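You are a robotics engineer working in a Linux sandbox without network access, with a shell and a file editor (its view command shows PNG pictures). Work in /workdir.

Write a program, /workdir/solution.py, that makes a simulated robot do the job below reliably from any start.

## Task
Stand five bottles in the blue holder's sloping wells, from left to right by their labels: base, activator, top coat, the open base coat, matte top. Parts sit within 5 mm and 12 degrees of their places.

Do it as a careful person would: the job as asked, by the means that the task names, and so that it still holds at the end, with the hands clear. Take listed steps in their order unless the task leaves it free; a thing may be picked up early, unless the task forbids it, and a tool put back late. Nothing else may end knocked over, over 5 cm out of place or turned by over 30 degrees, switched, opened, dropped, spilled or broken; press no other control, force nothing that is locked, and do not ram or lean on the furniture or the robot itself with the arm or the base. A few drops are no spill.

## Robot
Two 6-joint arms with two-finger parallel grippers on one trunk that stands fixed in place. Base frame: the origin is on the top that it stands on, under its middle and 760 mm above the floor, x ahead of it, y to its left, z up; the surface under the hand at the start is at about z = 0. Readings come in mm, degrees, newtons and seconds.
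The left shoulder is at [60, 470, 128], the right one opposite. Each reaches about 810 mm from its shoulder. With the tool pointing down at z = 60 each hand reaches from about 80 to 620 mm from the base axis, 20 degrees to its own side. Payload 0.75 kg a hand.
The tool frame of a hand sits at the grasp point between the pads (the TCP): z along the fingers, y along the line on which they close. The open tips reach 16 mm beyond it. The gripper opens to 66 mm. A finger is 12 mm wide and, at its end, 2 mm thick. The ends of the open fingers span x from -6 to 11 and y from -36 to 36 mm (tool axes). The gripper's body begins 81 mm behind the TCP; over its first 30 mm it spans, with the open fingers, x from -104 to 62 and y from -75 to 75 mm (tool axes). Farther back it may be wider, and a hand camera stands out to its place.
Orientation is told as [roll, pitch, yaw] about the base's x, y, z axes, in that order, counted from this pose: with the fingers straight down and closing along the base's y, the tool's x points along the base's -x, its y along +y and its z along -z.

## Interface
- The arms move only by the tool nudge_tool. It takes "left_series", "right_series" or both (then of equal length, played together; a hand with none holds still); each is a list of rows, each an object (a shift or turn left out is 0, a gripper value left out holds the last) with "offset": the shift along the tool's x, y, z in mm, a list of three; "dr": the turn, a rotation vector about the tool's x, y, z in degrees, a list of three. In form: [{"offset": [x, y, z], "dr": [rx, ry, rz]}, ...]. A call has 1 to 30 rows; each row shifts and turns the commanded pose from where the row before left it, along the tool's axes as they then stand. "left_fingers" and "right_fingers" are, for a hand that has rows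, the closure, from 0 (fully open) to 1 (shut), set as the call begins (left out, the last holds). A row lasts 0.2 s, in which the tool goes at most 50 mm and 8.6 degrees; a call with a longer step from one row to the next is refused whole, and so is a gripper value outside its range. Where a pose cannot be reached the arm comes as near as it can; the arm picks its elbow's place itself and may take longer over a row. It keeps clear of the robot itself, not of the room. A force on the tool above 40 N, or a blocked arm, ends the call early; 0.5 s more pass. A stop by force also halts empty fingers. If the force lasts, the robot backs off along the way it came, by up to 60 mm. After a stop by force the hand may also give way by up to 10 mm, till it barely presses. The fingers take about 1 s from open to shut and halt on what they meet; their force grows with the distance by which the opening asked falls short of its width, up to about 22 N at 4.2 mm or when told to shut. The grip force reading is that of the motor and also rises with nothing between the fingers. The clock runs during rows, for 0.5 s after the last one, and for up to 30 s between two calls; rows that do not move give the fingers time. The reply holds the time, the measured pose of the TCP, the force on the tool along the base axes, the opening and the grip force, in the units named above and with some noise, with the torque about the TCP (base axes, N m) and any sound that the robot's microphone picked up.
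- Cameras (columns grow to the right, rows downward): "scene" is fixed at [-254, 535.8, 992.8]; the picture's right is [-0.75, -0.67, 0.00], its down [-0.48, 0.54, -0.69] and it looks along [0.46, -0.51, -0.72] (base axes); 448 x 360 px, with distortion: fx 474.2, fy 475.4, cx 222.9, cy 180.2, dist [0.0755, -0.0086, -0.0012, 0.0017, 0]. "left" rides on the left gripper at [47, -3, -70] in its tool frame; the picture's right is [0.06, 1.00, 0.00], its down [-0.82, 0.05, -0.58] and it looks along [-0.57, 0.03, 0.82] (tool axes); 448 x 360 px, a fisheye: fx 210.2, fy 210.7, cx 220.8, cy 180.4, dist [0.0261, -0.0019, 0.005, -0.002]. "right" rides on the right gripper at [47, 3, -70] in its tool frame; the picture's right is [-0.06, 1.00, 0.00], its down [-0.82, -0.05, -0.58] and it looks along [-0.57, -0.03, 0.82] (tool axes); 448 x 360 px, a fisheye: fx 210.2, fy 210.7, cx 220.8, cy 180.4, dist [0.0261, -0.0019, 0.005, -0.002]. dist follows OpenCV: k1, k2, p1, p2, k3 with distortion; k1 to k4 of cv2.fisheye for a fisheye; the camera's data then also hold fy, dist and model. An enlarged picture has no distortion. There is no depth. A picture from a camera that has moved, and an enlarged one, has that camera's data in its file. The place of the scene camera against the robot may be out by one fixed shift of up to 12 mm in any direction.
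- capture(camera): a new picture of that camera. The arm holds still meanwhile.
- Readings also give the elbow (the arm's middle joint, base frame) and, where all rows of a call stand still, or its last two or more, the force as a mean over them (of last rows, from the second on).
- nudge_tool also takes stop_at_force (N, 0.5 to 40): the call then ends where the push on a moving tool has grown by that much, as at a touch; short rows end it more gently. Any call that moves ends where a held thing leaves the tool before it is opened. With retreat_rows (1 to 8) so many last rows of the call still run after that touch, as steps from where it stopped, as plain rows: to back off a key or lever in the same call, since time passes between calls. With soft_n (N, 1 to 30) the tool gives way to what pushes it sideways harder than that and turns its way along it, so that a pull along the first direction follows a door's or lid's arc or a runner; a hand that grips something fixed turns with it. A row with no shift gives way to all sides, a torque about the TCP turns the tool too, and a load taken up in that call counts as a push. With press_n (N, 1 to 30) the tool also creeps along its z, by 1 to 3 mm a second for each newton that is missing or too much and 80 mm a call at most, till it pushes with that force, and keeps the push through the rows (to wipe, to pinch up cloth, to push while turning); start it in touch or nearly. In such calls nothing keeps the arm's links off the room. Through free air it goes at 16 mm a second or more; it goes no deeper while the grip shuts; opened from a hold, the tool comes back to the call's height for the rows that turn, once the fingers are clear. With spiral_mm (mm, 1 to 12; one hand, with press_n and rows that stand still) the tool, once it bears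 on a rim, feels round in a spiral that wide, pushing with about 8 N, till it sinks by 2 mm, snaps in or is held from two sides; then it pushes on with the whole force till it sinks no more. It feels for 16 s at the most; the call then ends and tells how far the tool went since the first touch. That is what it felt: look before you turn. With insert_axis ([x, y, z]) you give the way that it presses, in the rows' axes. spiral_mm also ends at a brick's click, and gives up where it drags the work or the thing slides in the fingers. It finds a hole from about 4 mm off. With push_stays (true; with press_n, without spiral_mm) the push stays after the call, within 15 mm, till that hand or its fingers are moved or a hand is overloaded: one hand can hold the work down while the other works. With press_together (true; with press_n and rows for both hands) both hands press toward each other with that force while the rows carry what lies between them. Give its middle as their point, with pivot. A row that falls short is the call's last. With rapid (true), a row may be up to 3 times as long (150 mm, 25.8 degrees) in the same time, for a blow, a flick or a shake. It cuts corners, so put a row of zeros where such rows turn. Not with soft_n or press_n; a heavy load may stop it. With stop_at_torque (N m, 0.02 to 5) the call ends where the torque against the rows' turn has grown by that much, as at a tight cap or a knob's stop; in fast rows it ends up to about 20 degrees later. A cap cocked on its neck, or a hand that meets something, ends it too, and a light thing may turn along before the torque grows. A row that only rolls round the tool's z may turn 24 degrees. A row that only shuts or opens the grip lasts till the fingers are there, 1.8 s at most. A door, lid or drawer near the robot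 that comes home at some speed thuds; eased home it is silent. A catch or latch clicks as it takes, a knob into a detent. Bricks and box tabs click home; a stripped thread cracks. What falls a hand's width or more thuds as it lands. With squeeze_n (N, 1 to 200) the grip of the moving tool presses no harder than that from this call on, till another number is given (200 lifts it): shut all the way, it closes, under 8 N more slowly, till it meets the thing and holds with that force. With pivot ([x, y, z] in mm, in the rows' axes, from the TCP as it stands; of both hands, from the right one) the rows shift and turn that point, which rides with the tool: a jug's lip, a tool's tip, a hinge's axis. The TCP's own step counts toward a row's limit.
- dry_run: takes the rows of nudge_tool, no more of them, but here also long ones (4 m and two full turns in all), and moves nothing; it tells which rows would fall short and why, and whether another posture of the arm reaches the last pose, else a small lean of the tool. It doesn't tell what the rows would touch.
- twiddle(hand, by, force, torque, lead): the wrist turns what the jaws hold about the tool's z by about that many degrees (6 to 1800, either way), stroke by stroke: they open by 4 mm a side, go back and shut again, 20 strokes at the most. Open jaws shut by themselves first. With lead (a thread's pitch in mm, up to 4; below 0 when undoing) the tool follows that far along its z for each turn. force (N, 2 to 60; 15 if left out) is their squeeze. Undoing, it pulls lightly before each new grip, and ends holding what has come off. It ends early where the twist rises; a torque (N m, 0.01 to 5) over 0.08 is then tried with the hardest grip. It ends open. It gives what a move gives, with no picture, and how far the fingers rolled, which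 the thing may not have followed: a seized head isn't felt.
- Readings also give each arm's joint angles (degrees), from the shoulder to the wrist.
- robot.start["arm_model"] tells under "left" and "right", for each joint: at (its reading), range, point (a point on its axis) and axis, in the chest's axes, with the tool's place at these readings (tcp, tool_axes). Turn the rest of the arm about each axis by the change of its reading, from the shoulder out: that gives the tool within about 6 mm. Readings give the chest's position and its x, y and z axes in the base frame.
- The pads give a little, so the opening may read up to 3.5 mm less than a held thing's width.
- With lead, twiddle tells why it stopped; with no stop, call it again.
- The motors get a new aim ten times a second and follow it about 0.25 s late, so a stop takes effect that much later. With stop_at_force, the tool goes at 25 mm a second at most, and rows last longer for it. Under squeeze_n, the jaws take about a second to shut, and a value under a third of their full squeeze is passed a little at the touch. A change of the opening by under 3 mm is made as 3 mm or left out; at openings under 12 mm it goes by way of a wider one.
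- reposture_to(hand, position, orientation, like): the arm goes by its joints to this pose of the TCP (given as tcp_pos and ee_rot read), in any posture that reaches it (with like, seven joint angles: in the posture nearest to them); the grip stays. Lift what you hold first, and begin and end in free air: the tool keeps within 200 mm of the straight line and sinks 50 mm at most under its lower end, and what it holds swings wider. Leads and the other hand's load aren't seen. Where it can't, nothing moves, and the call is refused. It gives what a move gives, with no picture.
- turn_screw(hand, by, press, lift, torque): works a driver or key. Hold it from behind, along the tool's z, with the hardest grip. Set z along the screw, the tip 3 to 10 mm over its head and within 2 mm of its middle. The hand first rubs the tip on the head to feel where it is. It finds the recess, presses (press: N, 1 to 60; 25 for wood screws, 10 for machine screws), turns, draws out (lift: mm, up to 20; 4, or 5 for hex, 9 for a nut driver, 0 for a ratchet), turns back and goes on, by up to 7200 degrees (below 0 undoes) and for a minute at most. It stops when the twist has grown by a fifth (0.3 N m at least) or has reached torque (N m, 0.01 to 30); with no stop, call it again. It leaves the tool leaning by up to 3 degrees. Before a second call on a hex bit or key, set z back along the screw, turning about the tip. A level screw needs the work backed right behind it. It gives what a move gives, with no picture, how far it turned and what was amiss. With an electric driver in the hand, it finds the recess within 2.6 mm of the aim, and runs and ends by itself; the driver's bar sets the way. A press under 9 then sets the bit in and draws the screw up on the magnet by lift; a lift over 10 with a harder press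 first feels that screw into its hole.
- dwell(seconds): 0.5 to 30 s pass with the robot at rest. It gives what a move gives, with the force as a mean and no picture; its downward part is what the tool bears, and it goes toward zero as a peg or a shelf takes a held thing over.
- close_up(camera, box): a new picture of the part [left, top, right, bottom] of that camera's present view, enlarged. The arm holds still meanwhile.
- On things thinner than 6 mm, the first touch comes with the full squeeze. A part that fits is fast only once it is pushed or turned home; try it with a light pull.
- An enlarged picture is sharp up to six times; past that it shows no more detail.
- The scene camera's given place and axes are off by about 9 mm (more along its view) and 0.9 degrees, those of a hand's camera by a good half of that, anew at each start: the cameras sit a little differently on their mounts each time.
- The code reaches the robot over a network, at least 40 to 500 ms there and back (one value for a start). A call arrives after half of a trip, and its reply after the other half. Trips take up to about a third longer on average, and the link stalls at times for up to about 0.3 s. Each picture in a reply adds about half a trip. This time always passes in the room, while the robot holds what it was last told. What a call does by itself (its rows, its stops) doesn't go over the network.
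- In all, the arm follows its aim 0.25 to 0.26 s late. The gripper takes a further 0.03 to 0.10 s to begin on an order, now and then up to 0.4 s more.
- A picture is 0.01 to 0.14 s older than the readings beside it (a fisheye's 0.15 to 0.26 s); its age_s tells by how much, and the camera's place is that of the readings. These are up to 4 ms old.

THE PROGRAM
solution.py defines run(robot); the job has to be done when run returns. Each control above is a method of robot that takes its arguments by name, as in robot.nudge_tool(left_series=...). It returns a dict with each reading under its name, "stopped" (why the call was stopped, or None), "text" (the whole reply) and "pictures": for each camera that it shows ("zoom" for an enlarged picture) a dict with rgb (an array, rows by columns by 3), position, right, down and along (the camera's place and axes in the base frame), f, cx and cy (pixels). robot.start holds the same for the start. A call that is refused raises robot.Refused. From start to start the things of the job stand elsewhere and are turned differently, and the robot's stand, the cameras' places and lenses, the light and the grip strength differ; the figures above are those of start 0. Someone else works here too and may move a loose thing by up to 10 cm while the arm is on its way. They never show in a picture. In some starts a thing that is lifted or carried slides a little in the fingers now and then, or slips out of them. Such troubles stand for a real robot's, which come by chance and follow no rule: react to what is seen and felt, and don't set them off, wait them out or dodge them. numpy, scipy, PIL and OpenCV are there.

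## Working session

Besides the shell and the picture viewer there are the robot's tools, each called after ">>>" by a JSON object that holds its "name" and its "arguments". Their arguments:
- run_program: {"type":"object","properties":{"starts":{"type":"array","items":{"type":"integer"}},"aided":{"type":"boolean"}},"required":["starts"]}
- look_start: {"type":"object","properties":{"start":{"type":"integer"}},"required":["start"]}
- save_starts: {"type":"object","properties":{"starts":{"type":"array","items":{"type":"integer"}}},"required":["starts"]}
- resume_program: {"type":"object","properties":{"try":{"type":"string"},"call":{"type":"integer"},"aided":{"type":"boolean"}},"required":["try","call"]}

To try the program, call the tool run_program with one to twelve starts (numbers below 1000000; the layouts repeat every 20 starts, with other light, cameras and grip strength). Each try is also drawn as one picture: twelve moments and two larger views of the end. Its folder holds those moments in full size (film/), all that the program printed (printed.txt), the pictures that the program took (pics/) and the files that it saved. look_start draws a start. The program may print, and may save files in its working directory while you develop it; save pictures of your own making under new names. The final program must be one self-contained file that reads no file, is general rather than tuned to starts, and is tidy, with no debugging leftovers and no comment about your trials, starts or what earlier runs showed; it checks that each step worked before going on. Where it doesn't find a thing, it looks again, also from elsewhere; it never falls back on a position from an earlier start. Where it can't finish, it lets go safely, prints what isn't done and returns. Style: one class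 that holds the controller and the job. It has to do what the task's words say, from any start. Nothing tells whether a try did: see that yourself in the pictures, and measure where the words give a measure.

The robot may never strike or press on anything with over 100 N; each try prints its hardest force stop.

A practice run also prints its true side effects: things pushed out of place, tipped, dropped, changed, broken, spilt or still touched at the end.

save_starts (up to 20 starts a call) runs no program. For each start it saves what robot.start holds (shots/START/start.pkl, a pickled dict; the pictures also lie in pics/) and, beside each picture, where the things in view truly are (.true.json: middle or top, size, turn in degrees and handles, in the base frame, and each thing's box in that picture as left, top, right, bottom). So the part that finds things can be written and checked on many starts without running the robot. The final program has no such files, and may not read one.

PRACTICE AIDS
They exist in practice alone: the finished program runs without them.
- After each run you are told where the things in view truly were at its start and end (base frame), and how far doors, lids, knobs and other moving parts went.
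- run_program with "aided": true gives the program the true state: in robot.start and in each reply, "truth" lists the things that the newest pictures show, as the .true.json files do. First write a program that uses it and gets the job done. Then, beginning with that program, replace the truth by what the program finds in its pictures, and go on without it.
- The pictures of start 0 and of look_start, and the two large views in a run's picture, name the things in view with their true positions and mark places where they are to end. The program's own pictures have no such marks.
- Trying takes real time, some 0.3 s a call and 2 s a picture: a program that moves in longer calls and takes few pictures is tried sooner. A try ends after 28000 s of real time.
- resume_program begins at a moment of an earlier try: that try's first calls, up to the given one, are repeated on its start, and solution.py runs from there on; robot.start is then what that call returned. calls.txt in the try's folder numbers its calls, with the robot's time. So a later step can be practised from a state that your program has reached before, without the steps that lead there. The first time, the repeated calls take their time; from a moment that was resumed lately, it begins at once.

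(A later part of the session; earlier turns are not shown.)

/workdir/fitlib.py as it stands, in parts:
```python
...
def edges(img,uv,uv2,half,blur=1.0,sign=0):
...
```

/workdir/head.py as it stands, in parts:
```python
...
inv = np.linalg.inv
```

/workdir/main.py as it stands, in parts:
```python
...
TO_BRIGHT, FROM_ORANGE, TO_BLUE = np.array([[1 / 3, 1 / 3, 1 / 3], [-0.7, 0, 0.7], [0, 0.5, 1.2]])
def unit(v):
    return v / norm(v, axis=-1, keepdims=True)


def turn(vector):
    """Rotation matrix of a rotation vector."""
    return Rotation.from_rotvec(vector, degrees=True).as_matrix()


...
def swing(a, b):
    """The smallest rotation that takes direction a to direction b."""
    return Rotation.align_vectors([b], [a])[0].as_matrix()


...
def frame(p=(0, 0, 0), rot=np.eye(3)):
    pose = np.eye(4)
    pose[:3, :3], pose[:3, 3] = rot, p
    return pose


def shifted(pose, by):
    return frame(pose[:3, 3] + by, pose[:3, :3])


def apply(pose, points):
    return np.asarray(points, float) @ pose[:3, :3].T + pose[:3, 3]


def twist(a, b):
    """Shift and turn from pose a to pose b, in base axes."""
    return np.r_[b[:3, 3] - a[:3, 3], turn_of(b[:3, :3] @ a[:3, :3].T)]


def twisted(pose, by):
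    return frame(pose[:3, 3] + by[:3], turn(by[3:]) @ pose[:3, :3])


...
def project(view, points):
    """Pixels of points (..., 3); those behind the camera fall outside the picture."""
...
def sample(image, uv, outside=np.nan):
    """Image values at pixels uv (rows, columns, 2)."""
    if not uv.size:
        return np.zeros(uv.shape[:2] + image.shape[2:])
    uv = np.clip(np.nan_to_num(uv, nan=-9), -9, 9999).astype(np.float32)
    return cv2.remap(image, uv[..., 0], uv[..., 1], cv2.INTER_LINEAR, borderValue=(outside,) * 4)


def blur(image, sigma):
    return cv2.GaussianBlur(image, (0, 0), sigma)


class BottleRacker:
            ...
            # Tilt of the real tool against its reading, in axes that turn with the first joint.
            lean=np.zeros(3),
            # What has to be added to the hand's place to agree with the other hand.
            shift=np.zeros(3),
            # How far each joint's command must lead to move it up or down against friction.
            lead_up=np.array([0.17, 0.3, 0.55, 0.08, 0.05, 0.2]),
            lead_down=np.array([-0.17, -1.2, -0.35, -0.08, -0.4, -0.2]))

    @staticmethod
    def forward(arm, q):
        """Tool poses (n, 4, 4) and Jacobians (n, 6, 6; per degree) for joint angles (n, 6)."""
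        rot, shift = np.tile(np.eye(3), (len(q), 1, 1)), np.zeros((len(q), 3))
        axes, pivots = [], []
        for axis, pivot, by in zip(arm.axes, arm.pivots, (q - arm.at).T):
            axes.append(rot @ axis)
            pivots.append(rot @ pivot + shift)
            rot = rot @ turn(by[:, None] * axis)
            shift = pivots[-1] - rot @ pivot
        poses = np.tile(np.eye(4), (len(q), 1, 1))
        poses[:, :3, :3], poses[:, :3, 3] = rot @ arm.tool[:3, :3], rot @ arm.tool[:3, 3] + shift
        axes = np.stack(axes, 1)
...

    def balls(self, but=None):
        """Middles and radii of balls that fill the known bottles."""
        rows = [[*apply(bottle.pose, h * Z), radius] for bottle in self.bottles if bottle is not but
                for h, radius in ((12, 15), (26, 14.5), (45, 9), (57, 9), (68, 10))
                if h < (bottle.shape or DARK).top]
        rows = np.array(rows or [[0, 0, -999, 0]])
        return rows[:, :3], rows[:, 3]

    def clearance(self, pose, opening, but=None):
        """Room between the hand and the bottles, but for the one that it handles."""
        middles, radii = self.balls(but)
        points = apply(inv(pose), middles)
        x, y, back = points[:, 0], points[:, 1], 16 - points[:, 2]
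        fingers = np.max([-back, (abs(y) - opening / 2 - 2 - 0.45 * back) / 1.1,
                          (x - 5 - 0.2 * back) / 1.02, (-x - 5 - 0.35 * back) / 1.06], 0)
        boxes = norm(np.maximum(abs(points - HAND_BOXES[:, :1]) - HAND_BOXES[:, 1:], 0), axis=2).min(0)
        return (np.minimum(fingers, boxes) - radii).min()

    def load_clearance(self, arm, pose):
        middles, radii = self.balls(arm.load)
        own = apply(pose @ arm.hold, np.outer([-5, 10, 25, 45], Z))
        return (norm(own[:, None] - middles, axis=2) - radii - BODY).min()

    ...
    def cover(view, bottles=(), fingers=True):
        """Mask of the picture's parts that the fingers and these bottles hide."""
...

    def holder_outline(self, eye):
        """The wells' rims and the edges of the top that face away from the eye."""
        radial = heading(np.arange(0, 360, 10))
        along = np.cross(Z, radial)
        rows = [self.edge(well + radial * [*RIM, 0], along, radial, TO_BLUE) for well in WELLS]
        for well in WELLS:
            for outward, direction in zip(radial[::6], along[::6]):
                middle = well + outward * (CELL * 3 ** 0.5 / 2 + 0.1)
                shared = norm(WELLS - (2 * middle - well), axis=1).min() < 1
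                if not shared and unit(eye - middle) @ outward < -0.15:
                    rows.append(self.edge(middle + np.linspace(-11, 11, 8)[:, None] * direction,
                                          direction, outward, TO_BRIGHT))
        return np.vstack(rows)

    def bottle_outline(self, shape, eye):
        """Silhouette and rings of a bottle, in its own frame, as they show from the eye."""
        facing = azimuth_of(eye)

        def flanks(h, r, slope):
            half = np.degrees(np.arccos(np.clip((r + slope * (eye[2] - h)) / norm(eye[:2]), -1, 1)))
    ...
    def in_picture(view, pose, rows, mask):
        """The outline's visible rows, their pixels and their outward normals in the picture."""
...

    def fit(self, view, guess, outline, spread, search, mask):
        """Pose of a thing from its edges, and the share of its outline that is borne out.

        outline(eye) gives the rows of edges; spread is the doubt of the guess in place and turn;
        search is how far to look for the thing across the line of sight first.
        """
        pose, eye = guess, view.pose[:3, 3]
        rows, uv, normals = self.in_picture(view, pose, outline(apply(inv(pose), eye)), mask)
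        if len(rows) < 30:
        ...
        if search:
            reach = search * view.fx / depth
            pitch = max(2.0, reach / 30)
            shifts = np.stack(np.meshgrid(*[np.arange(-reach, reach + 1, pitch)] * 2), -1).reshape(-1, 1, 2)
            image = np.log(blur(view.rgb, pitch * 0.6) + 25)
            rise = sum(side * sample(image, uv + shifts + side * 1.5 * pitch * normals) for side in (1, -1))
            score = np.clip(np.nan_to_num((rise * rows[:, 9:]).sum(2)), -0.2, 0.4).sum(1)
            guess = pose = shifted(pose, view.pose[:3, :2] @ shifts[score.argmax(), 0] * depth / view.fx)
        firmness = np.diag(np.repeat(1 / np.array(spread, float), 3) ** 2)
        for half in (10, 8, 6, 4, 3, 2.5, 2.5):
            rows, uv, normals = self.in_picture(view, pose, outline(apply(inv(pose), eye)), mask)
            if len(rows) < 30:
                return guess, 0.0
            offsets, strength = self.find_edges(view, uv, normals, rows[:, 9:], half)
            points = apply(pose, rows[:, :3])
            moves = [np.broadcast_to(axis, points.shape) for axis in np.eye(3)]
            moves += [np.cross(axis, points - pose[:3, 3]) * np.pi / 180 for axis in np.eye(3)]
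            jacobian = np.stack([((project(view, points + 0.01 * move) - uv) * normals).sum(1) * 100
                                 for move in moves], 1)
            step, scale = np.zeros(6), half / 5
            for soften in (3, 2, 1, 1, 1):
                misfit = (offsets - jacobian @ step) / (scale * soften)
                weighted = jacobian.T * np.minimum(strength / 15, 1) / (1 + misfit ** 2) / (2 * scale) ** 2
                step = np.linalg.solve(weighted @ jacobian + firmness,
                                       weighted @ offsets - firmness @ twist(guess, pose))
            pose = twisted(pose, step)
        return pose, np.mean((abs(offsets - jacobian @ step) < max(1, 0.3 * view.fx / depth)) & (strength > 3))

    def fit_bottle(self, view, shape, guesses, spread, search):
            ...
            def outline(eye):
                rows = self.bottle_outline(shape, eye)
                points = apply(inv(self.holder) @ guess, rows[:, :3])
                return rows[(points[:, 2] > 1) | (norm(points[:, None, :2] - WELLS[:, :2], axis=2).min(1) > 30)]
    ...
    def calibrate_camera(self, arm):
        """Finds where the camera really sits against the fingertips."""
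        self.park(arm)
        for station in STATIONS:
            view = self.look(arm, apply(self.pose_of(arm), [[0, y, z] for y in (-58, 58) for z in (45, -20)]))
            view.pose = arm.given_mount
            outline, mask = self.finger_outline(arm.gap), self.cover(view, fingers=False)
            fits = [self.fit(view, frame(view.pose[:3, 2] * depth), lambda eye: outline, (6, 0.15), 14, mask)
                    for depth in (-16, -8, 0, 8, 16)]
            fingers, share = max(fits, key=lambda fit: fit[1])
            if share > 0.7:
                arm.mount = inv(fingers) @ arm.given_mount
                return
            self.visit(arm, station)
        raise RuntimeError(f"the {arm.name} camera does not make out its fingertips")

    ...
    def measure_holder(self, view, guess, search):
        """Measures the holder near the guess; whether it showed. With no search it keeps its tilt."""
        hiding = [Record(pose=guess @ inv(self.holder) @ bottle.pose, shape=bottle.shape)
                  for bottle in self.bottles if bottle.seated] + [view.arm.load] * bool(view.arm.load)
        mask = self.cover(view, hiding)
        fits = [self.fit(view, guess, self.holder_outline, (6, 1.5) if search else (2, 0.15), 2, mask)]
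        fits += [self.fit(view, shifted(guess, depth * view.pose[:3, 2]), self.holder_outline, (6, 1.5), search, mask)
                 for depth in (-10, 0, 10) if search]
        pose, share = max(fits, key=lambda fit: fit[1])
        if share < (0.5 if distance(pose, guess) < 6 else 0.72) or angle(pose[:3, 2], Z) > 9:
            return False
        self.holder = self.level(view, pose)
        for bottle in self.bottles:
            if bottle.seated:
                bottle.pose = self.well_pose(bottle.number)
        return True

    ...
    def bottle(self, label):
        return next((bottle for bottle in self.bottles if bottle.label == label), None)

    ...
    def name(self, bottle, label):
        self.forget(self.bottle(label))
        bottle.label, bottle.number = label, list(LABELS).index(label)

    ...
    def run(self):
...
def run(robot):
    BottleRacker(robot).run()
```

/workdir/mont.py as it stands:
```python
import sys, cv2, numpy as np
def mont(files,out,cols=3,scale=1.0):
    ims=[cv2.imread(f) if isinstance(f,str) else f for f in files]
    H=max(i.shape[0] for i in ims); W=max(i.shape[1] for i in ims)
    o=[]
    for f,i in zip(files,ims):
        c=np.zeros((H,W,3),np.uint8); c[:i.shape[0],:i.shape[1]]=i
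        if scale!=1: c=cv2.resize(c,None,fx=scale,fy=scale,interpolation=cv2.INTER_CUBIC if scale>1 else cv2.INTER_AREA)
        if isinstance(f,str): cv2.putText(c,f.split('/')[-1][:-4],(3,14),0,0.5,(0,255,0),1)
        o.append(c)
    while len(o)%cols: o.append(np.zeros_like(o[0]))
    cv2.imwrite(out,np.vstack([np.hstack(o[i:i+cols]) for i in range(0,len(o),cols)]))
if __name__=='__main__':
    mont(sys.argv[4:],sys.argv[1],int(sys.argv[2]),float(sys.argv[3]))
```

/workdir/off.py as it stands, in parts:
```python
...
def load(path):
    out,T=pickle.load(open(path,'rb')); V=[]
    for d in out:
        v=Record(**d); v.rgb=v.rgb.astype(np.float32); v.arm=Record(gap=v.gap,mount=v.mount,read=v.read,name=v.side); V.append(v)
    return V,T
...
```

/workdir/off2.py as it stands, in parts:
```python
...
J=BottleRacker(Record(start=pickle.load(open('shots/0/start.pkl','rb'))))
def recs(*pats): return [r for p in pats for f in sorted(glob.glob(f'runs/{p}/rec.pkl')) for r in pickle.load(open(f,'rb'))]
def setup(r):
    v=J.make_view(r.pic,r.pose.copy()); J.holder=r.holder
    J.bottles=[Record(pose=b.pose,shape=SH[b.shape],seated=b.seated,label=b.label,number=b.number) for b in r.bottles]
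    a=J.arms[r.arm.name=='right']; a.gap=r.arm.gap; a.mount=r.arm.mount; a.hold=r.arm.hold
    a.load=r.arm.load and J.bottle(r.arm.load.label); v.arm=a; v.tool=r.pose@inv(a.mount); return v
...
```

View /workdir/v/a.png

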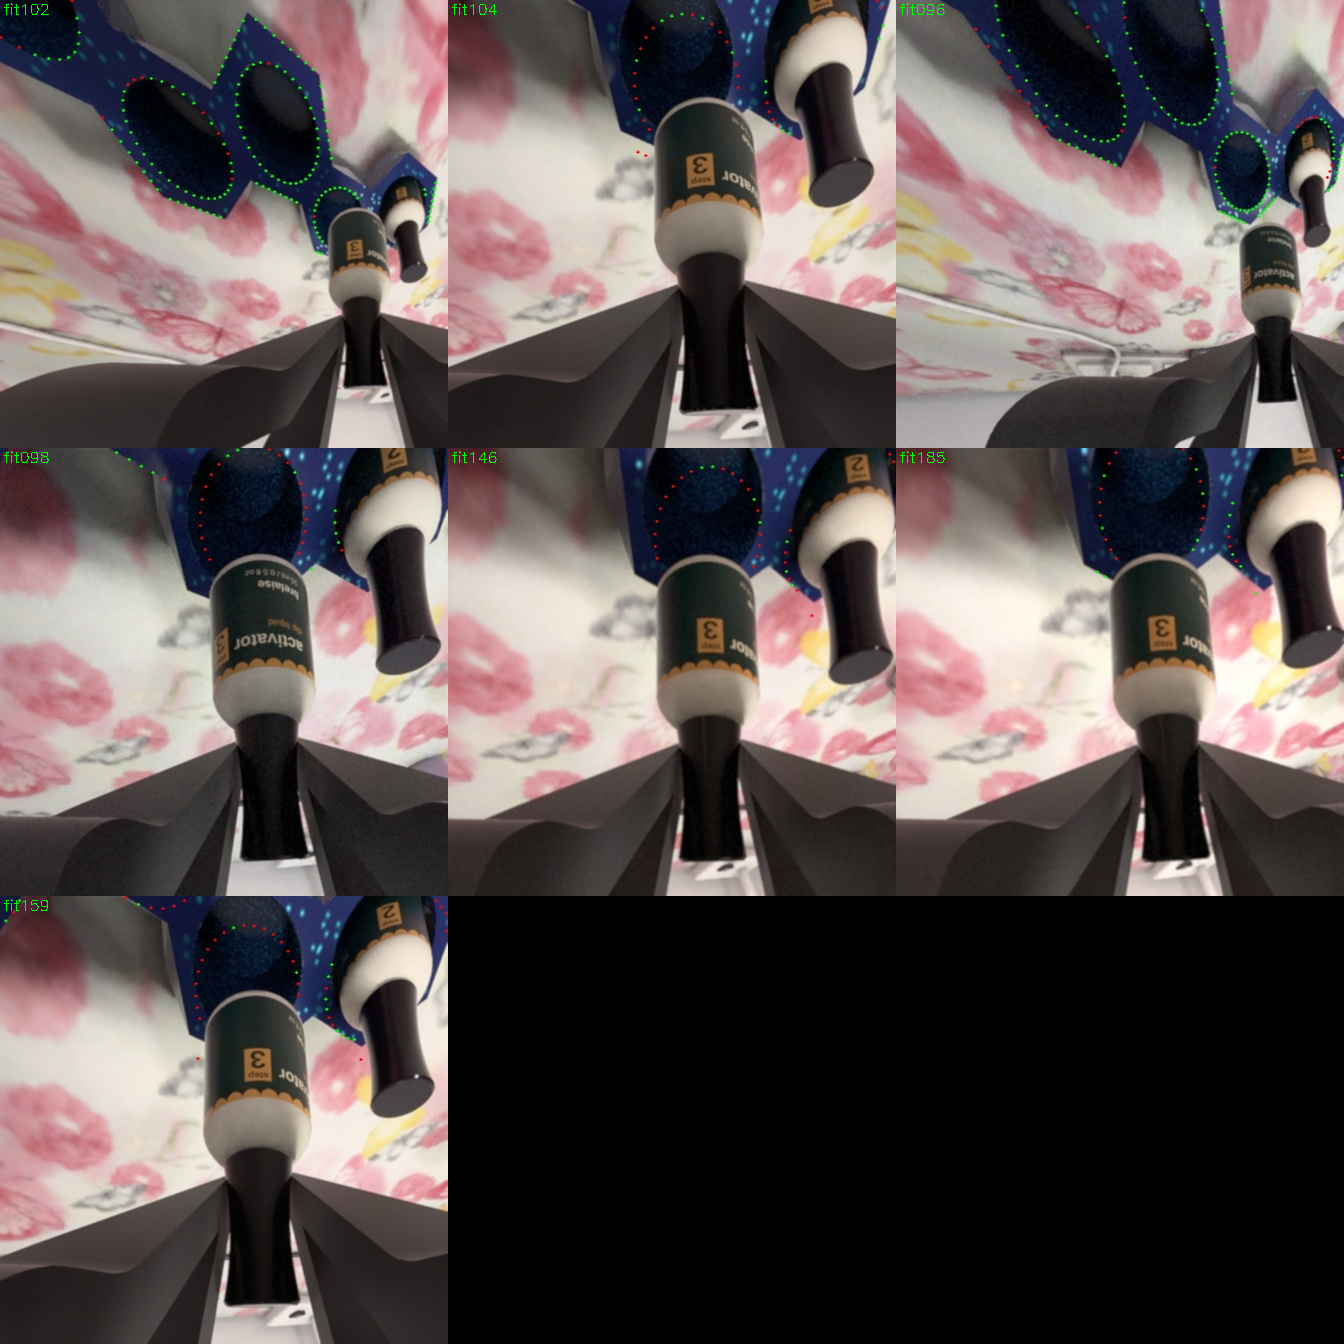

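```bash
cd /workdir && grep -n "holderfit\|spot_holder\|FAILED" runs/015_start415/dev.txt | grep -B3 FAILED | cut -c1-170; ls runs/015_start415/*.jpg | tr '\n' ' ' | sed 's#runs/015_start415/##g'; sed -n '/== top coat 152/,/== base coat/p' runs/015_start406/dev.txt | cut -c1-190 | head -50
```

```text
119:     holderfit 89 0.81 [ 1.3 -0.3  0.3 -0.1  0.  -0. ] [412.7   3.8  33.3]
139:     holderfit 106 0.25 0.38 0.26 0.21 [ -4.2 -16.2  -7.1  -0.2  -0.1   0.9] [412.7   3.8  33.3] REL [-27.6   1.5  56.9] [ 0.2 -0. ]
140:   spot_holder 107 None
141:  FAILED activator 107
--
155:     holderfit 128 0.99 0.99 0.99 0.99 [-7.7  0.7  8.6 -0.4 -0.4  2.2] [413.6  -6.7  38. ]
174:     holderfit 144 0.82 0.47 0.82 0.82 [  2.6  -4.9 -10.6  -0.2  -1.4   0.2] [413.  -10.7  27.6] REL [-34.    8.2  71. ] [ 1.4 -0.8]
177:     holderfit 146 0.00 0.00 0.00 0.22 [ 5.2  7.2 -4.7  0.1  0.1 -0. ] [413.  -10.7  27.6] REL [ 0.6 -0.6 27.7] [0.4 0.2]
178:  FAILED activator 146
--
192:     holderfit 167 1.00 1.00 1.00 1.00 [-6.2 -2.   6.6 -0.3  1.   2.3] [413.4  -5.6  38. ]
211:     holderfit 183 0.81 0.45 0.80 0.79 [  3.4  -6.7 -10.7  -0.5  -1.4   0.1] [413.6 -11.3  27.4] REL [-36.5   7.6  73. ] [ 1.2 -0.8]
214:     holderfit 185 0.00 0.00 0.00 0.41 [  1.8   7.2 -14.    0.5   0.9  -1.1] [413.6 -11.3  27.4] REL [ 0.9  0.5 30.8] [-0.1 -0. ]
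215:  FAILED activator 185
--
283:     holderfit 256 0.26 0.40 0.39 0.26 [ -4.  -14.8  -0.4   0.5   0.8   0.6] [416.    3.7  33.3] REL [-28.    0.3  58.3] [ 0.3 -0.1]
284:   spot_holder 257 (array([402.,   8.,  30.]), 0)
285:     holderfit 258 0.19 0.27 0.29 0.25 [  4.3 -19.1  -3.1   0.9  -1.   -0.3] [416.    3.7  33.3] REL [-27.9   0.2  57.9] [ 0.3 -0.1]
286:  FAILED base coat 258
--
395:     holderfit 364 0.23 0.28 0.62 0.33 [ 8.3 13.  -5.1  0.7  0.2 -3. ] [409.7  -8.9  34.2] REL [-25.9  -1.6  54.7] [0.5 0.1]
396:   spot_holder 365 (array([414., -20.,  30.]), -5)
397:     holderfit 366 0.20 0.22 0.30 0.53 [  5.1   6.9 -20.7  -0.   -0.2  -0.6] [409.7  -8.9  34.2] REL [-26.   -1.5  54.9] [0.5 0.2]
398:  FAILED activator 366
fit008.jpg fit012.jpg fit017.jpg fit028.jpg fit032.jpg fit037.jpg fit041.jpg fit045.jpg fit049.jpg fit054.jpg fit057.jpg fit059.jpg fit061.jpg fit063.jpg fit065.jpg fit068.jpg fit072.jpg fit074.jpg fit076.jpg fit078.jpg fit080.jpg fit082.jpg fit084.jpg fit086.jpg fit089.jpg fit093.jpg fit095.jpg fit097.jpg fit099.jpg fit102.jpg fit106.jpg fit119.jpg fit123.jpg fit128.jpg fit131.jpg fit133.jpg fit135.jpg fit137.jpg fit140.jpg fit144.jpg fit146.jpg fit158.jpg fit162.jpg fit167.jpg fit170.jpg fit172.jpg fit174.jpg fit176.jpg fit179.jpg fit183.jpg fit185.jpg fit198.jpg fit202.jpg fit207.jpg fit211.jpg fit213.jpg fit215.jpg fit217.jpg fit220.jpg fit224.jpg fit226.jpg fit228.jpg fit230.jpg fit232.jpg fit234.jpg fit236.jpg fit239.jpg fit243.jpg fit245.jpg fit247.jpg fit249.jpg fit252.jpg fit256.jpg fit258.jpg fit270.jpg fit274.jpg fit279.jpg fit283.jpg fit285.jpg fit287.jpg fit289.jpg fit292.jpg fit297.jpg fit299.jpg fit301.jpg fit303.jpg fit305.jpg fit307.jpg fit309.jpg fit312.jpg fit315.jpg fit317.jpg fit319.jpg fit321.jpg fit324.jpg fit328.jpg fit330.jpg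 fit332.jpg fit334.jpg fit336.jpg fit338.jpg fit340.jpg fit343.jpg fit347.jpg fit349.jpg fit351.jpg fit353.jpg fit355.jpg fit357.jpg fit360.jpg fit364.jpg fit366.jpg fit379.jpg fit383.jpg fit388.jpg fit392.jpg fit394.jpg fit396.jpg fit398.jpg fit401.jpg fit406.jpg fit408.jpg fit410.jpg fit412.jpg fit414.jpg fit416.jpg fit418.jpg fit421.jpg spot020_1.jpg spot024_1.jpg spot027_1.jpg spot031_1.jpg spot036_1.jpg spot040_1.jpg spot044_1.jpg spot048_1.jpg spot053_1.jpg == top coat 152
  plan top coat [330.5 145.7   3.1] ax[-0.  0.  1.] 150 [('right', 88, 42), ('right', 96, 42), ('right', 80, 42)] 0.9s
   travel 155 right [328.3  84.2 124.5] ax[ 0.02  0.67 -0.74] True err [ 5.5 -1.4  2.2  0.6 -0.2 -0.7] lean [ 5.52 -2.85]
     fit 156 pale 1 0.89 [-26.2   2.5 -18.8  -0.7   1.8  -0. ] [304.2 148.2 -15.7] ax[0.03 0.01 1.  ]
  FAILED top coat 156
== top coat 156
   travel 158 right [ 175. -130.  175.] ax[ 0.34  0.   -0.94] True err [ 1.  -1.5  0.9  0.   0.5 -0.1] lean [ 5.52 -2.85]
   spots 159 d0.99(213,-1) o0.96(309,-145) o0.94(563,-256 L180) o0.80(453,-260 L150) o0.73(369,-70) o0.67(285,115 L30)
   travel 162 left [175. 130. 175.] ax[ 0.34  0.   -0.94] True err [-0.6 -1.7 -0.2  0.2  0.5 -0.3] lean [ 2.16 -2.13]
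   spots 163 d0.96(219,-4) p0.96(336,143) o0.72(291,-132 L-30) o0.58(343,-298 L120)
  inspect 163 [336.  143.   14.3]
   travel 165 left [269.5 131.3 125.4] ax[ 0.63  0.11 -0.77] True err [ 0.7 -0.6  1.8 -0.2  0.1  0.5] lean [ 2.16 -2.13]
   spots 166 p0.99(336,146)
   spots 166 p0.75(307,136 L15)
     fit 167 pale 4 0.96 [-2.7 -1.   4.8 -0.3 -1.4  0. ] [333.3 145.    4.8] ax[-0.02  0.01  1.  ]
     fit 167 dark 4 0.70 [-2.6 -0.9  6.2  0.1 -3.7  0. ] [333.4 145.1   6.2] ax[-0.06 -0.    1.  ]
     fit 167 open 4 0.41 [ -1.2  -0.8 -13.2   0.2  -3.5   0. ] [334.8 145.2 -13.2] ax[-0.06 -0.    1.  ]
     colours pale True band [154  97  57] sh [154 141 134] cap [33 29 29]
     colours dark False band [155  98  59] sh [155 142 135] cap [34 28 29]
     read top coat [0.36 0.43 0.87 0.55 0.58] yaw -34
  plan top coat [330.4 145.8   3.4] ax[-0.  0.  1.] 148 [('right', 88, 42), ('right', 96, 42), ('right', 80, 42)] 0.8s
   travel 170 right [328.3  84.2 124.7] ax[ 0.02  0.67 -0.74] True err [ 4.5 -3.2 -1.1  0.3 -0.  -0.6] lean [ 5.52 -2.85]
     fit 171 pale 1 0.88 [-25.9   2.6 -19.5  -0.7   1.8  -0. ] [304.5 148.3 -16.1] ax[0.03 0.01 1.  ]
  FAILED top coat 171
== top coat 171
   travel 173 right [ 175. -130.  175.] ax[ 0.34  0.   -0.94] True err [ 1.3 -1.1  2.9 -0.1  0.4 -0.1] lean [ 5.52 -2.85]
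   spots 174 d0.98(213,-1) o0.96(309,-145) o0.93(566,-256 L180) o0.81(453,-260 L150) o0.74(366,-70) o0.67(319,137 L-120)
   travel 177 left [175. 130. 175.] ax[ 0.34  0.   -0.94] True err [-0.6  1.4 -2.7  0.   0.5 -0. ] lean [ 1.16 -1.1 ]
   spots 178 p0.99(327,146) d0.95(216,-1) o0.75(312,-142)
  inspect 178 [327.  146.   14.3]
   travel 180 left [260.5 134.3 125.4] ax[ 0.63  0.11 -0.77] True err [ 1.9  1.3 -1.8  0.1  0.1  0.1] lean [ 1.16 -1.1 ]
   spots 181 p0.98(333,146)
   spots 181 p0.75(304,139 L15)
     fit 182 pale 4 0.98 [-2.4  0.2  4.1 -0.  -0.1  0. ] [330.6 146.2   4.1] ax[-0.  0.  1.]
     fit 182 dark 4 0.70 [-2.1  0.2  5.3  0.4 -2.4  0. ] [330.9 146.2   5.3] ax[-0.04 -0.01  1.  ]
     fit 182 open 4 0.47 [-28.7  -7.4   3.2 -24.5  83.3   2.1] [304.3 138.6   3.2] ax[0.95 0.3  0.05]
     colours pale True band [142  87  50] sh [125 108 102] cap [33 28 28]
     colours dark False band [142  87  51] sh [127 108 103] cap [32 26 28]
     read top coat [0.36 0.43 0.87 0.57 0.57] yaw -34
  plan top coat [330.5 146.2   4. ] ax[0. 0. 1.] 148 [('right', 88, 42), ('right', 96, 42), ('right', 80, 42)] 0.8s
   travel 185 right [328.3  84.7 125.4] ax[ 0.02  0.67 -0.74] True err [ 1.8 -0.8  1.8  0.5 -0.1 -0.5] lean [ 5.52 -2.85]
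     fit 186 pale 1 0.89 [-26.1   2.  -19.5  -0.7   1.7  -0. ] [304.3 148.2 -15.5] ax[0.03 0.01 1.  ]
  FAILED top coat 186
== base coat 186
```

```bash
cd /workdir && grep -h "shift" runs/015_start*/dev.txt; python3 mont.py v/a.png 3 1 runs/015_start415/fit{072,106,256,258,364,366}.jpg runs/015_start402/fit131.jpg runs/015_start406/fit156.jpg; ls runs/015_start415/pics | head -3
```

```text
  shift [-2.65 -3.07 -1.23] [array([-1.17, -2.68,  0.  ]), array([-2.86,  0.82,  0.  ])]
  shift [-2.65 -3.07 -1.23] [array([-1.29, -2.61,  0.  ]), array([-2.46,  0.68,  0.  ])]
  shift [-2.85 -3.43 -1.18] [array([-1.21, -2.57,  0.  ]), array([-2.78,  1.02,  0.  ])]
  shift [-2.85 -3.4  -1.07] [array([-1.24, -2.61,  0.  ]), array([-2.8,  1. ,  0. ])]
  shift [-2.6  -3.35 -0.94] [array([-1.22, -2.57,  0.  ]), array([-2.76,  0.94,  0.  ])]
  shift [-8.05 -4.45  4.34] [array([ 3.43, -3.26,  0.  ]), array([1.29, 1.12, 0.  ])]
  shift [ 3.32 -9.22  2.1 ] [array([ 1.49, -1.34,  0.  ]), array([ 5.21, -2.95,  0.  ])]
  shift [ 3.1  -8.89  3.07] [array([ 1.33, -1.21,  0.  ]), array([ 5.52, -2.85,  0.  ])]
  shift [-1.44  3.61 -3.89] [array([-0.33,  0.32,  0.  ]), array([-2.76, -0.31,  0.  ])]
  shift [-4.65  1.27 -2.99] [array([-4.56, -4.73,  0.  ]), array([-2.24, -0.11,  0.  ])]
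  shift [ 3.73 -0.75 -4.99] [array([-0.61,  4.84,  0.  ]), array([-3.16, -1.76,  0.  ])]
  shift [-2.9   1.68  2.73] [array([ 1.15, -0.65,  0.  ]), array([2.05, 2.56, 0.  ])]
  shift [-0.02  9.08 -1.11] [array([1.04, 3.55, 0.  ]), array([-2.05,  1.81,  0.  ])]
  shift [ 1.04 11.34  7.2 ] [array([4.21, 1.43, 0.  ]), array([3.44, 1.77, 0.  ])]
  shift [ 4.26 13.09 -2.13] [array([-1.94,  0.71,  0.  ]), array([ 2.72, -1.23,  0.  ])]
  shift [ 4.28 12.66 -1.83] [array([-2.06,  0.73,  0.  ]), array([ 2.84, -1.3 ,  0.  ])]
  shift [ 4.33 12.98 -1.69] [array([-2.  ,  0.75,  0.  ]), array([ 2.86, -1.3 ,  0.  ])]
  shift [ 4.31 12.7  -1.69] [array([-2.04,  0.71,  0.  ]), array([ 2.87, -1.27,  0.  ])]
  shift [ 4.14 12.06 -1.64] [array([-1.58,  0.93,  0.  ]), array([ 2.7 , -1.31,  0.  ])]
  shift [ 4.33 11.98 -1.71] [array([-1.59,  1.57,  0.  ]), array([ 2.93, -1.71,  0.  ])]
000_left.json
000_left.png
000_right.json
```

View /workdir/v/a.png

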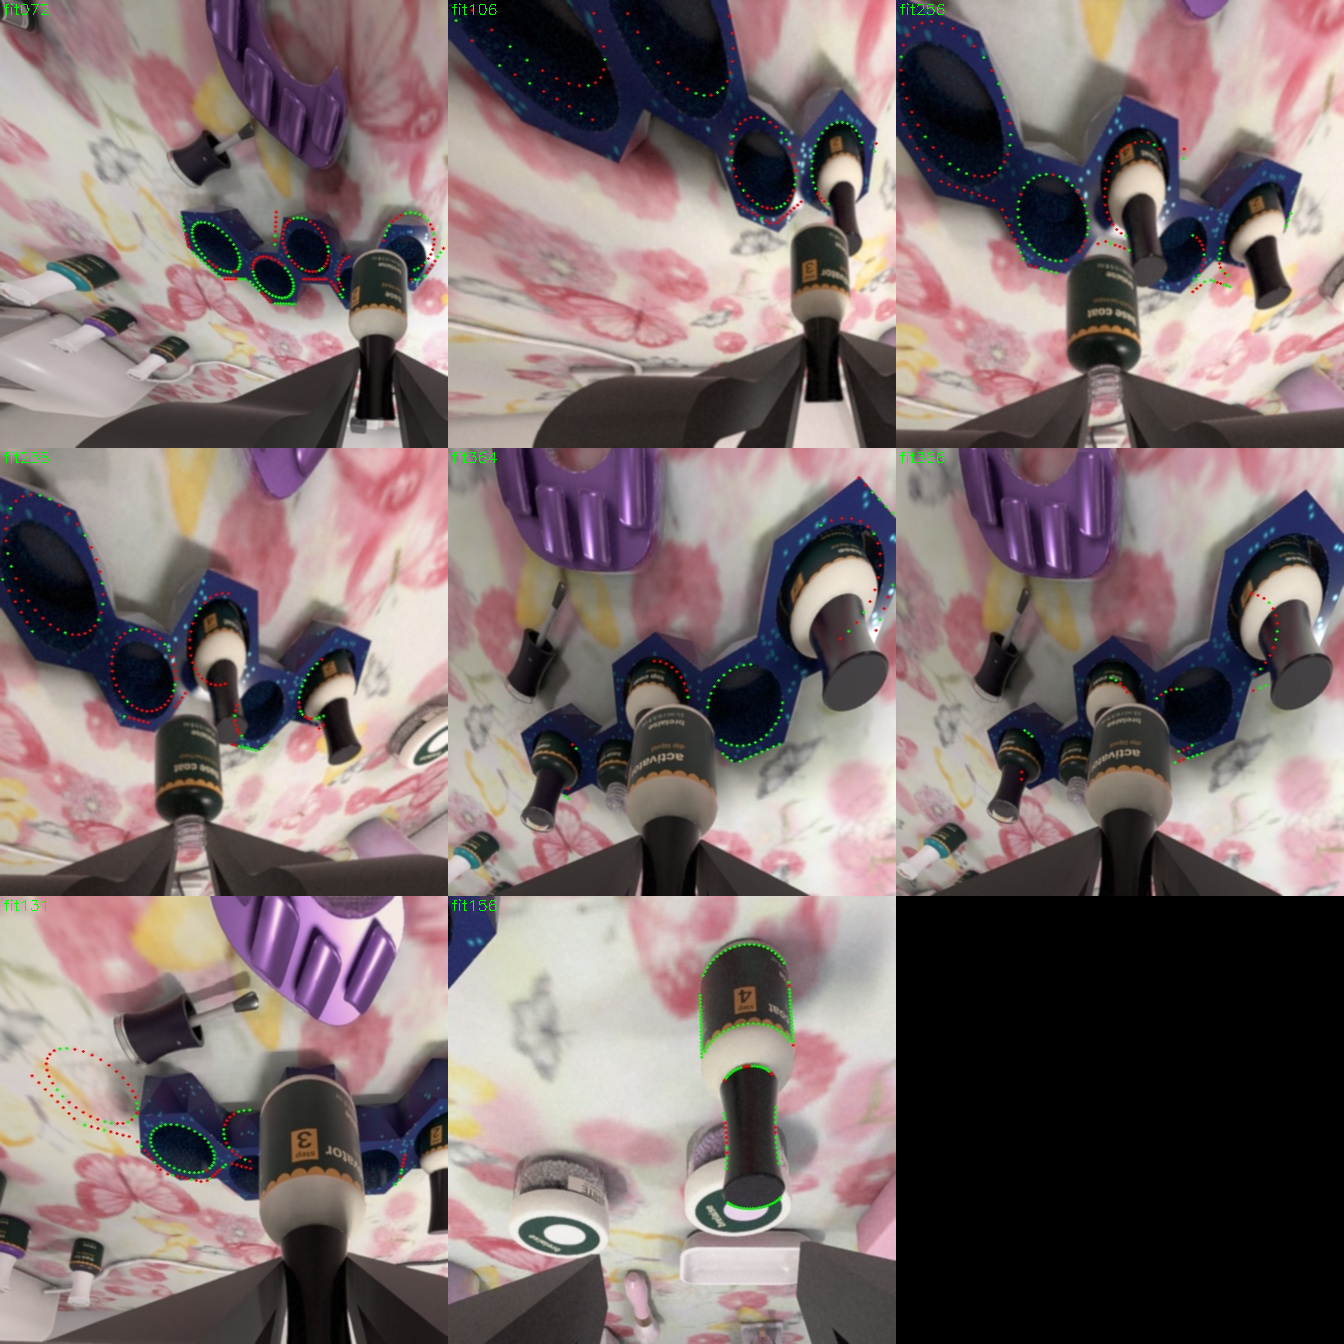

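```bash
cd /workdir && cp main.py main15.py && cat > t20.py <<'E'
# were things moved? compare picked places with the layout's true places
import json,glob,re,numpy as np
for d in sorted(glob.glob('runs/01[0-9]_start*')):
    s=int(d.split('start')[1])%20
    T=[t for f in glob.glob(f'shots/{s}/**/*.true.json',recursive=True) for t in (lambda j:j if isinstance(j,list) else j.get('things',j))(json.load(open(f)))]
    if d.endswith('405'): print(T[0])
    P=np.array([t.get('middle',t.get('top'))[:2] for t in T if 'bottle' in t['name'] or 'coat' in t['name'] or True if t.get('middle',t.get('top')) is not None])
    out=''
    try:
        for l in open(d+'/dev.txt'):
            m=re.match(r'\s+plan ([a-z ]+) \[([^\]]*)\]',l)
            if m: p=np.array(m[2].split(),float)[:2]; out+=' %s:%.0f'%(m[1][:5],np.linalg.norm(P-p,axis=1).min())
    except FileNotFoundError: pass
    print(d,out)
E
python3 t20.py 2>&1 | cut -c1-220
```

```text
runs/010_start103 
runs/010_start123 
runs/010_start143 
runs/010_start163 
runs/010_start23 
runs/010_start43 
runs/010_start63 
runs/010_start83 
runs/011_start21 
runs/011_start24 
runs/011_start27 
runs/011_start33 
runs/011_start37 
runs/011_start39 
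Traceback (most recent call last):
  File "/workdir/t20.py", line 12, in <module>
    if m: p=np.array(m[2].split(),float)[:2]; out+=' %s:%.0f'%(m[1][:5],np.linalg.norm(P-p,axis=1).min())
                                                                                       ~^~
ValueError: operands could not be broadcast together with shapes (0,) (2,) 
```

```bash
cd /workdir && find shots/5 | head; python3 -c "
import json,glob
f=glob.glob('shots/5/**/*scene*.true.json',recursive=True)[0]; j=json.load(open(f)); print(type(j)); print(str(j)[:900])"
```

```text
shots/5
shots/5/start.pkl
shots/5/pics
shots/5/pics/000_scene.png
shots/5/pics/000_left.json
shots/5/pics/000_left.png
shots/5/pics/000_scene.json
shots/5/pics/000_scene.true.json
shots/5/pics/000_right.true.json
shots/5/pics/000_right.png
<class 'dict'>
{'time_s': 0.0, 'things': [{'name': 'dip base bottle', 'centre': [242.0, 112.0, 26.0], 'size': [29.0, 29.0, 52.0], 'yaw': -56.0, 'tilt': 0, 'foot_top_z': [0.0, 53.0], 'box': [148, 290, 167, 316]}, {'name': 'activator bottle', 'centre': [224.0, -65.0, 26.0], 'size': [29.0, 29.0, 52.0], 'yaw': -98.0, 'tilt': 0, 'foot_top_z': [0.0, 53.0], 'box': [232, 237, 248, 261]}, {'name': 'top coat bottle', 'centre': [319.0, 148.0, 26.0], 'size': [29.0, 29.0, 52.0], 'yaw': -58.0, 'tilt': 0, 'foot_top_z': [0.0, 53.0], 'box': [101, 276, 121, 302]}, {'name': 'base coat gel bottle', 'centre': [293.0, -152.0, 26.0], 'size': [29.0, 29.0, 52.0], 'yaw': -91.0, 'tilt': 0, 'foot_top_z': [0.0, 53.0], 'box': [237, 191, 251, 217]}, {'name': 'matte top coat bottle', 'centre': [202.0, -8.0, 26.0], 'size': [29.0, 29.0, 52.0], 'yaw': -47.0, 'tilt': 0, 'foot_top_z': [0.0, 53.0], 'box': [218, 261, 235, 286]}, {'name': 't
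```

```bash
cd /workdir && cat > t20.py <<'E'
# were things moved? compare picked places with the layout's true places
import json,glob,re,numpy as np
N={'base':'dip base bottle','activator':'activator bottle','top coat':'top coat bottle','base coat':'base coat gel bottle','matte top':'matte top coat bottle'}
for d in sorted(glob.glob('runs/01[2-9]_start*')+glob.glob('runs/0[2-9]?_start*')):
    s=int(d.split('start')[1])%20
    T={t['name']:t for f in glob.glob(f'shots/{s}/pics/*.true.json') for t in json.load(open(f))['things']}
    out=''
    try:
        for l in open(d+'/dev.txt'):
            m=re.match(r'\s+plan ([a-z ]+) \[([^\]]*)\]',l)
            if m and N[m[1]] in T: p=np.array(m[2].split(),float)[:2]; out+=' %s:%.0f'%(m[1][:5],np.linalg.norm(T[N[m[1]]]['centre'][:2]-p))
    except FileNotFoundError: pass
    print(d,out)
E
python3 t20.py 2>&1 | cut -c1-220
```

```text
runs/012_start300  base:5 activ:2 top c:13 base :5
runs/013_start301  base:6 base:3 base:2 activ:7 top c:5 base :10 matte:8 matte:6
runs/013_start307  base:10 activ:7 top c:8 base :1 matte:7 matte:9 matte:8 matte:8 matte:10
runs/013_start310  base:1 activ:6 top c:2 base :5 base :3 matte:1 matte:1 matte:2 matte:2 matte:1 matte:4
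runs/014_start304  base:6 activ:4 top c:7 base :11 base :11 matte:11
runs/014_start327  base:9 activ:7 top c:8 base :4 matte:5
runs/014_start330  base:2 activ:7 top c:1 base :3 matte:2
runs/015_start402  base:6 activ:4 matte:3 activ:5 activ:7 activ:7 top c:7 base :3 matte:4
runs/015_start405  base:19 activ:17 top c:19 base :16 matte:15
runs/015_start406  base:15 activ:20 activ:19 top c:13 top c:13 top c:13 base :15 matte:9 top c:13
runs/015_start408  base:3 activ:4 top c:1 base :9 matte:7
runs/015_start409  base:7 activ:8 top c:8 base :4 matte:4
runs/015_start411  base:8 activ:13 top c:14 base :13 matte:13
runs/015_start412  base:11 activ:13 top c:12 base :12 matte:11
runs/015_start413  base:3 activ:5 top c:3 base :6 matte:9
runs/015_start414  base:17 activ:14 top c:14 base :15 matte:14
runs/015_start415  base:6 activ:11 activ:6 activ:3 top c:7 base :5 base :6 matte:3 activ:5 activ:5
```

```bash
cd /workdir && python3 - <<'E'
s=open('main.py').read()
def rep(a,b,n=1):
    global s
    assert s.count(a)==n,(s.count(a),a)
    s=s.replace(a,b)
rep('''    def balls(self, but=None):
        """Middles and radii of balls that fill the known bottles."""
        rows = [[*apply(bottle.pose, h * Z), radius] for bottle in self.bottles if bottle is not but
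''','''    @staticmethod
    def balls(bottles, but=None):
        """Middles and radii of balls that fill the bottles."""
        rows = [[*apply(bottle.pose, h * Z), radius] for bottle in bottles if bottle is not but
''')
rep("middles, radii = self.balls(but)","middles, radii = self.balls(self.bottles, but)")
rep("middles, radii = self.balls(arm.load)","middles, radii = self.balls(self.bottles, arm.load)")
rep('''    def holder_outline(self, eye):
        """The wells' rims and the edges of the top that face away from the eye."""''','''    def holder_outline(self, eye):
        """The wells' rims and the edges of the top that face away from the eye, where no bottle hides them."""''')
rep('''                                          direction, outward, TO_BRIGHT))
        return np.vstack(rows)

    def bottle_outline''','''                                          direction, outward, TO_BRIGHT))
        rows = np.vstack(rows)
        middles, radii = self.balls([bottle for bottle in self.bottles if bottle.seated])
        to_ball, to_eye = apply(inv(self.holder), middles) - rows[:, None, :3], unit(eye - rows[:, None, :3])
        hidden = ((to_ball * to_eye).sum(2) > 0) & (norm(np.cross(to_ball, to_eye), axis=2) < radii + 2.5)
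        return rows[~hidden.any(1)]

    def bottle_outline''')
a=s.index("    def fit(self, view, guess, outline"); b=s.index("        firmness = np.diag")
s=s[:a]+'''    def search(self, view, guess, outline, reach, mask):
        """The guess, shifted by up to reach to where the picture best shows the outline's edges."""
        eye = view.pose[:3, 3]
        rows = outline(apply(inv(guess), eye))
        rows, _, normals = self.in_picture(view, guess, rows[::1 + len(rows) // 150], 0 * mask)
        if len(rows) < 15:
            return guess
        points = apply(guess, rows[:, :3])
        pixels = view.fx / ((points - eye) @ view.pose[:3, 2])
        pitch = max(reach / 17, 2 / np.median(pixels))
        across, along = (size * np.arange(-(reach // size), reach // size + 1) for size in (pitch, 4 + pitch))
        shifts = np.stack(np.meshgrid(across, across, along), -1).reshape(-1, 1, 3)
        shifts = shifts @ swing(Z, points.mean(0) - eye).T
        image = np.log(blur(view.rgb, 0.6 * pitch * np.median(pixels)) + 25)
        image[mask > 0] = np.nan
        uv, step = project(view, points + shifts), 1.5 * pitch * pixels[:, None] * normals
        rise = ((sample(image, uv + step) - sample(image, uv - step)) * rows[:, 9:]).sum(2)
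        return shifted(guess, shifts[np.clip(np.nan_to_num(rise), -0.2, 0.4).sum(1).argmax(), 0])

    def fit(self, view, guess, outline, spread, reach, mask):
        """Pose of a thing from its edges, and the share of its outline that is borne out.

        outline(eye) gives the rows of edges; spread is the doubt of the guess in place and turn;
        reach is how far from the guess to search for the thing first.
        """
        if reach:
            guess = self.search(view, guess, outline, reach, mask)
        pose, eye = guess, view.pose[:3, 3]
'''+s[b:]
rep('''            pose = twisted(pose, step)
        return pose, np.mean(''','''            pose = twisted(pose, step)
        depth = (points.mean(0) - eye) @ view.pose[:3, 2]
        return pose, np.mean(''')
rep('''            fits = [self.fit(view, frame(view.pose[:3, 2] * depth), lambda eye: outline, (6, 0.15), 14, mask)
                    for depth in (-16, -8, 0, 8, 16)]
''','''            fits = [self.fit(view, frame(view.pose[:3, 2] * depth), lambda eye: outline, (6, 0.15), 14, mask)
                    for depth in (-8, 0, 8)]
''')
a=s.index("        hiding = [Record(pose=guess"); b=s.index("        pose, share = max(fits, key=lambda fit: fit[1])\n        if share < (0.5 if")
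s=s[:a]+'''        mask = self.cover(view, [view.arm.load] * bool(view.arm.load))
        fits = [self.fit(view, guess, self.holder_outline, (6, 1.5) if search else (2, 0.15), 2, mask)]
        fits += [self.fit(view, guess @ frame(rot=turn(yaw * Z)), self.holder_outline, (6, 1.5), search, mask)
                 for yaw in (-4, 0, 4) if search]
'''+s[b:]
open('main.py','w').write(s)
E
cat > t21.py <<'E'
exec(open('off2.py').read())
R=[r for r in recs('015*') if r.by in('bring','sight_holder') and r.pic.get('model')!='fisheye']
print(len(R),set((r.by,r.by2) for r in R))
out=[]
for r in R:
    if r.by!='bring': continue
    v=setup(r); mask=J.cover(v,[v.arm.load]*bool(v.arm.load)); t=time.time()
    F=[J.fit(v,r.holder@frame(rot=turn(y*Z)),J.holder_outline,(6,1.5),25,mask) for y in (-4,0,4)]
    p,s=max(F,key=lambda f:f[1]); print(r.run[-3:],r.n,v.arm.name[0],v.arm.load.label[:5],' '.join('%.2f'%f[1] for f in F),twist(r.holder,p).round(1),'%.1fs'%(time.time()-t))
E
python3 t21.py
```

```text
123 {('sight_holder', 'bring'), ('sight_holder', 'face_holder'), ('bring', 'rack'), ('sight_holder', 'find_holder')}
402 70 l base 0.96 0.96 0.96 [-3.   2.1 -4.3 -0.3 -0.9 -0.6] 0.4s
402 102 r activ 0.43 0.88 0.89 [ 6.5  1.7  6.7 -0.5 -0.7  1.3] 0.3s
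402 157 r activ 0.88 0.87 0.86 [-2.8  4.8  4.5 -0.5 -0.2 -0.6] 0.3s
402 196 r activ 0.88 0.88 0.88 [-2.5  5.   4.5 -0.6 -0.2  0.1] 0.3s
402 238 r activ 0.88 0.87 0.88 [-2.4 11.1  2.9  1.9 -0.3 -0.1] 0.2s
402 281 r top c 0.98 0.98 0.98 [ 3.   5.6  1.4 -0.1 -0.5  0.1] 0.3s
402 312 r base  0.40 0.90 0.90 [ 1.1  1.7  2.1 -0.4  1.3  0.1] 0.3s
402 355 r matte 0.96 0.96 0.96 [-0.3 -0.3 -3.5  0.1  1.5 -0.2] 0.3s
405 62 l base 0.95 0.95 0.94 [ -6.2 -13.1   3.2  -1.2   1.1  -0.6] 0.3s
405 98 r activ 0.92 0.92 0.91 [11.6  4.9 -7.9 -0.4 -2.  -1.6] 0.3s
405 129 r top c 0.97 0.97 0.97 [ 3.8 -0.8  0.6 -0.3 -0.3  0.3] 0.3s
405 160 r base  0.38 0.94 0.92 [ 2.6 -1.1 -1.3 -0.6 -0.6 -0.6] 0.2s
405 191 r matte 0.97 0.97 0.97 [ 4.8 -5.  -3.1  0.  -0.2  0.2] 0.2s
406 64 l base 0.97 0.97 0.97 [-5.2 -6.3 -1.  -0.   2.   0.1] 0.3s
406 96 r activ 0.90 0.90 0.89 [-11.2   2.5 -10.4  -0.9   1.    1.3] 0.3s
406 137 l activ 0.90 0.90 0.90 [-5.5 -9.5  0.7 -0.6  0.3 -0.4] 0.3s
406 202 r base  0.52 0.92 0.93 [-11.2   5.1  -7.4  -0.9   3.1   1.8] 0.2s
406 233 r matte 0.96 0.95 0.94 [-6.1 -3.2  0.5 -0.2  3.  -0. ] 0.2s
406 275 l top c 0.99 0.99 0.39 [ 4.6 -3.3  4.3  0.3  1.7 -1.6] 0.2s
408 66 l base 0.99 0.99 0.98 [ 3.4  5.1 -5.3  1.1 -0.1 -1.2] 0.2s
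408 98 r activ 0.93 0.93 0.93 [ 7.9  3.   5.5  1.1 -1.4  2.3] 0.3s
408 131 r top c 0.97 0.97 0.97 [ 0.6  4.1 -1.7  0.7 -0.8  0.2] 0.3s
408 162 r base  0.36 0.95 0.41 [ 3.5  4.   3.3  1.8 -0.4 -0.1] 0.2s
408 193 r matte 0.98 0.98 0.98 [-2.4  0.1 -2.8  1.2  0.4  0.8] 0.2s
409 62 l base 0.97 0.43 0.44 [-6.3  9.7 -6.7 -0.2 -1.4 -6.6] 0.3s
409 94 r activ 0.39 0.40 0.96 [18.3 -3.6  9.5  0.8 -1.4  7.7] 0.3s
409 129 r top c 0.97 0.97 0.97 [ 0.3  0.9 -3.2  0.3  0.1  0.8] 0.3s
409 160 r base  0.41 0.95 0.44 [ 1.   3.   2.2  1.2 -0.2 -0.1] 0.3s
409 193 r matte 0.99 0.99 0.99 [-1.6 -1.4 -2.6  0.9  0.9  0.6] 0.2s
411 66 l base 0.99 0.99 0.99 [ 6.8  4.6 -6.5  2.1  1.8  6.1] 0.2s
411 98 r activ 0.89 0.89 0.28 [-7.6 12.6  7.4  1.  -0.7 -3.9] 0.4s
411 127 r top c 0.97 0.97 0.98 [-1.7  2.9 -2.9  0.6  0.8  0.4] 0.3s
411 162 r base  0.37 0.91 0.47 [0.6 6.5 4.6 1.9 0.3 0.1] 0.3s
411 193 r matte 0.94 0.94 0.94 [-4.1  1.5 -2.9  1.5  1.8  0.5] 0.2s
412 62 l base 0.95 0.95 0.96 [-3.9 -5.5 -1.7 -0.3  1.   0. ] 0.4s
412 94 r activ 0.94 0.94 0.45 [ 3.5 -2.2 -4.5 -2.1 -0.8 -1.9] 0.3s
412 127 r top c 0.96 0.96 0.96 [ 5.3 -3.6 -0.4 -1.4  0.3 -0.9] 0.3s
412 158 r base  0.43 0.90 0.90 [ 0.3 -4.8 -3.6 -2.2 -0.1 -0.2] 0.3s
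412 189 r matte 0.99 0.99 0.99 [ 4.7 -6.  -1.9 -1.5  0.6 -0.5] 0.2s
413 64 l base 0.51 0.93 0.94 [ 5.7  7.8 -7.9  2.8  1.6  3.5] 0.4s
413 98 r activ 0.91 0.91 0.36 [ 1.6 -5.9  3.4 -1.4 -2.2 -4.7] 0.3s
413 129 r top c 0.96 0.97 0.97 [ 5.3 -0.9 -1.4 -1.  -0.9  0. ] 0.3s
413 160 r base  0.33 0.92 0.90 [ 6.3 -2.3 -1.3 -1.  -1.2 -0.7] 0.3s
413 191 r matte 0.93 0.93 0.93 [ 2.6 -5.3 -4.7 -1.  -0.1  0.8] 0.2s
414 66 l base 0.98 0.98 0.54 [ 8.  -6.   5.4 -0.9 -0.7 -2.3] 0.2s
414 97 l activ 0.59 0.94 0.94 [ 4.  -3.1  4.  -0.6 -0.8  0.5] 0.4s
414 128 l top c 0.99 0.98 0.41 [-3.7 -0.3 -5.9 -0.7 -0.9 -2.5] 0.3s
414 160 r base  0.93 0.93 0.92 [  3.7 -16.1 -16.9  -2.5  -0.4   0.3] 0.3s
414 195 r matte 0.96 0.96 0.95 [ 3.1 -6.4 -0.5 -1.4  0.4  0. ] 0.3s
415 72 l base 0.99 0.89 0.49 [ 7.8 13.  -6.8  0.8 -1.9 -5.9] 0.3s
415 106 r activ 0.34 0.33 0.85 [  3.6 -16.   -5.2  -0.4  -0.8   6.5] 0.2s
415 144 r activ 0.85 0.85 0.85 [  2.6  -4.9 -10.5  -0.3  -0.9   0. ] 0.2s
415 183 r activ 0.83 0.81 0.81 [  3.5  -6.7 -10.5  -0.7  -0.9  -0. ] 0.2s
415 224 l top c 0.99 0.99 0.99 [12.1 12.5 -5.4  1.  -1.7 -5. ] 0.2s
415 256 r base  0.39 0.43 0.88 [ -7.5 -16.6  -2.7  -0.4   1.    6.1] 0.3s
415 297 r base  0.49 0.89 0.88 [ -2.3 -10.8 -11.9  -2.4  -0.5   0.6] 0.3s
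415 328 r matte 0.94 0.94 0.94 [ 2.4 -0.8  2.9  0.5  1.6 -1. ] 0.3s
415 364 l activ 0.92 0.48 0.38 [ 6.9 13.8 -4.7 -0.2  0.9 -5.3] 0.3s
415 406 l activ 0.92 0.27 0.37 [ 2.5  8.6 -6.9 -0.7  0.9 -4.1] 0.2s
```

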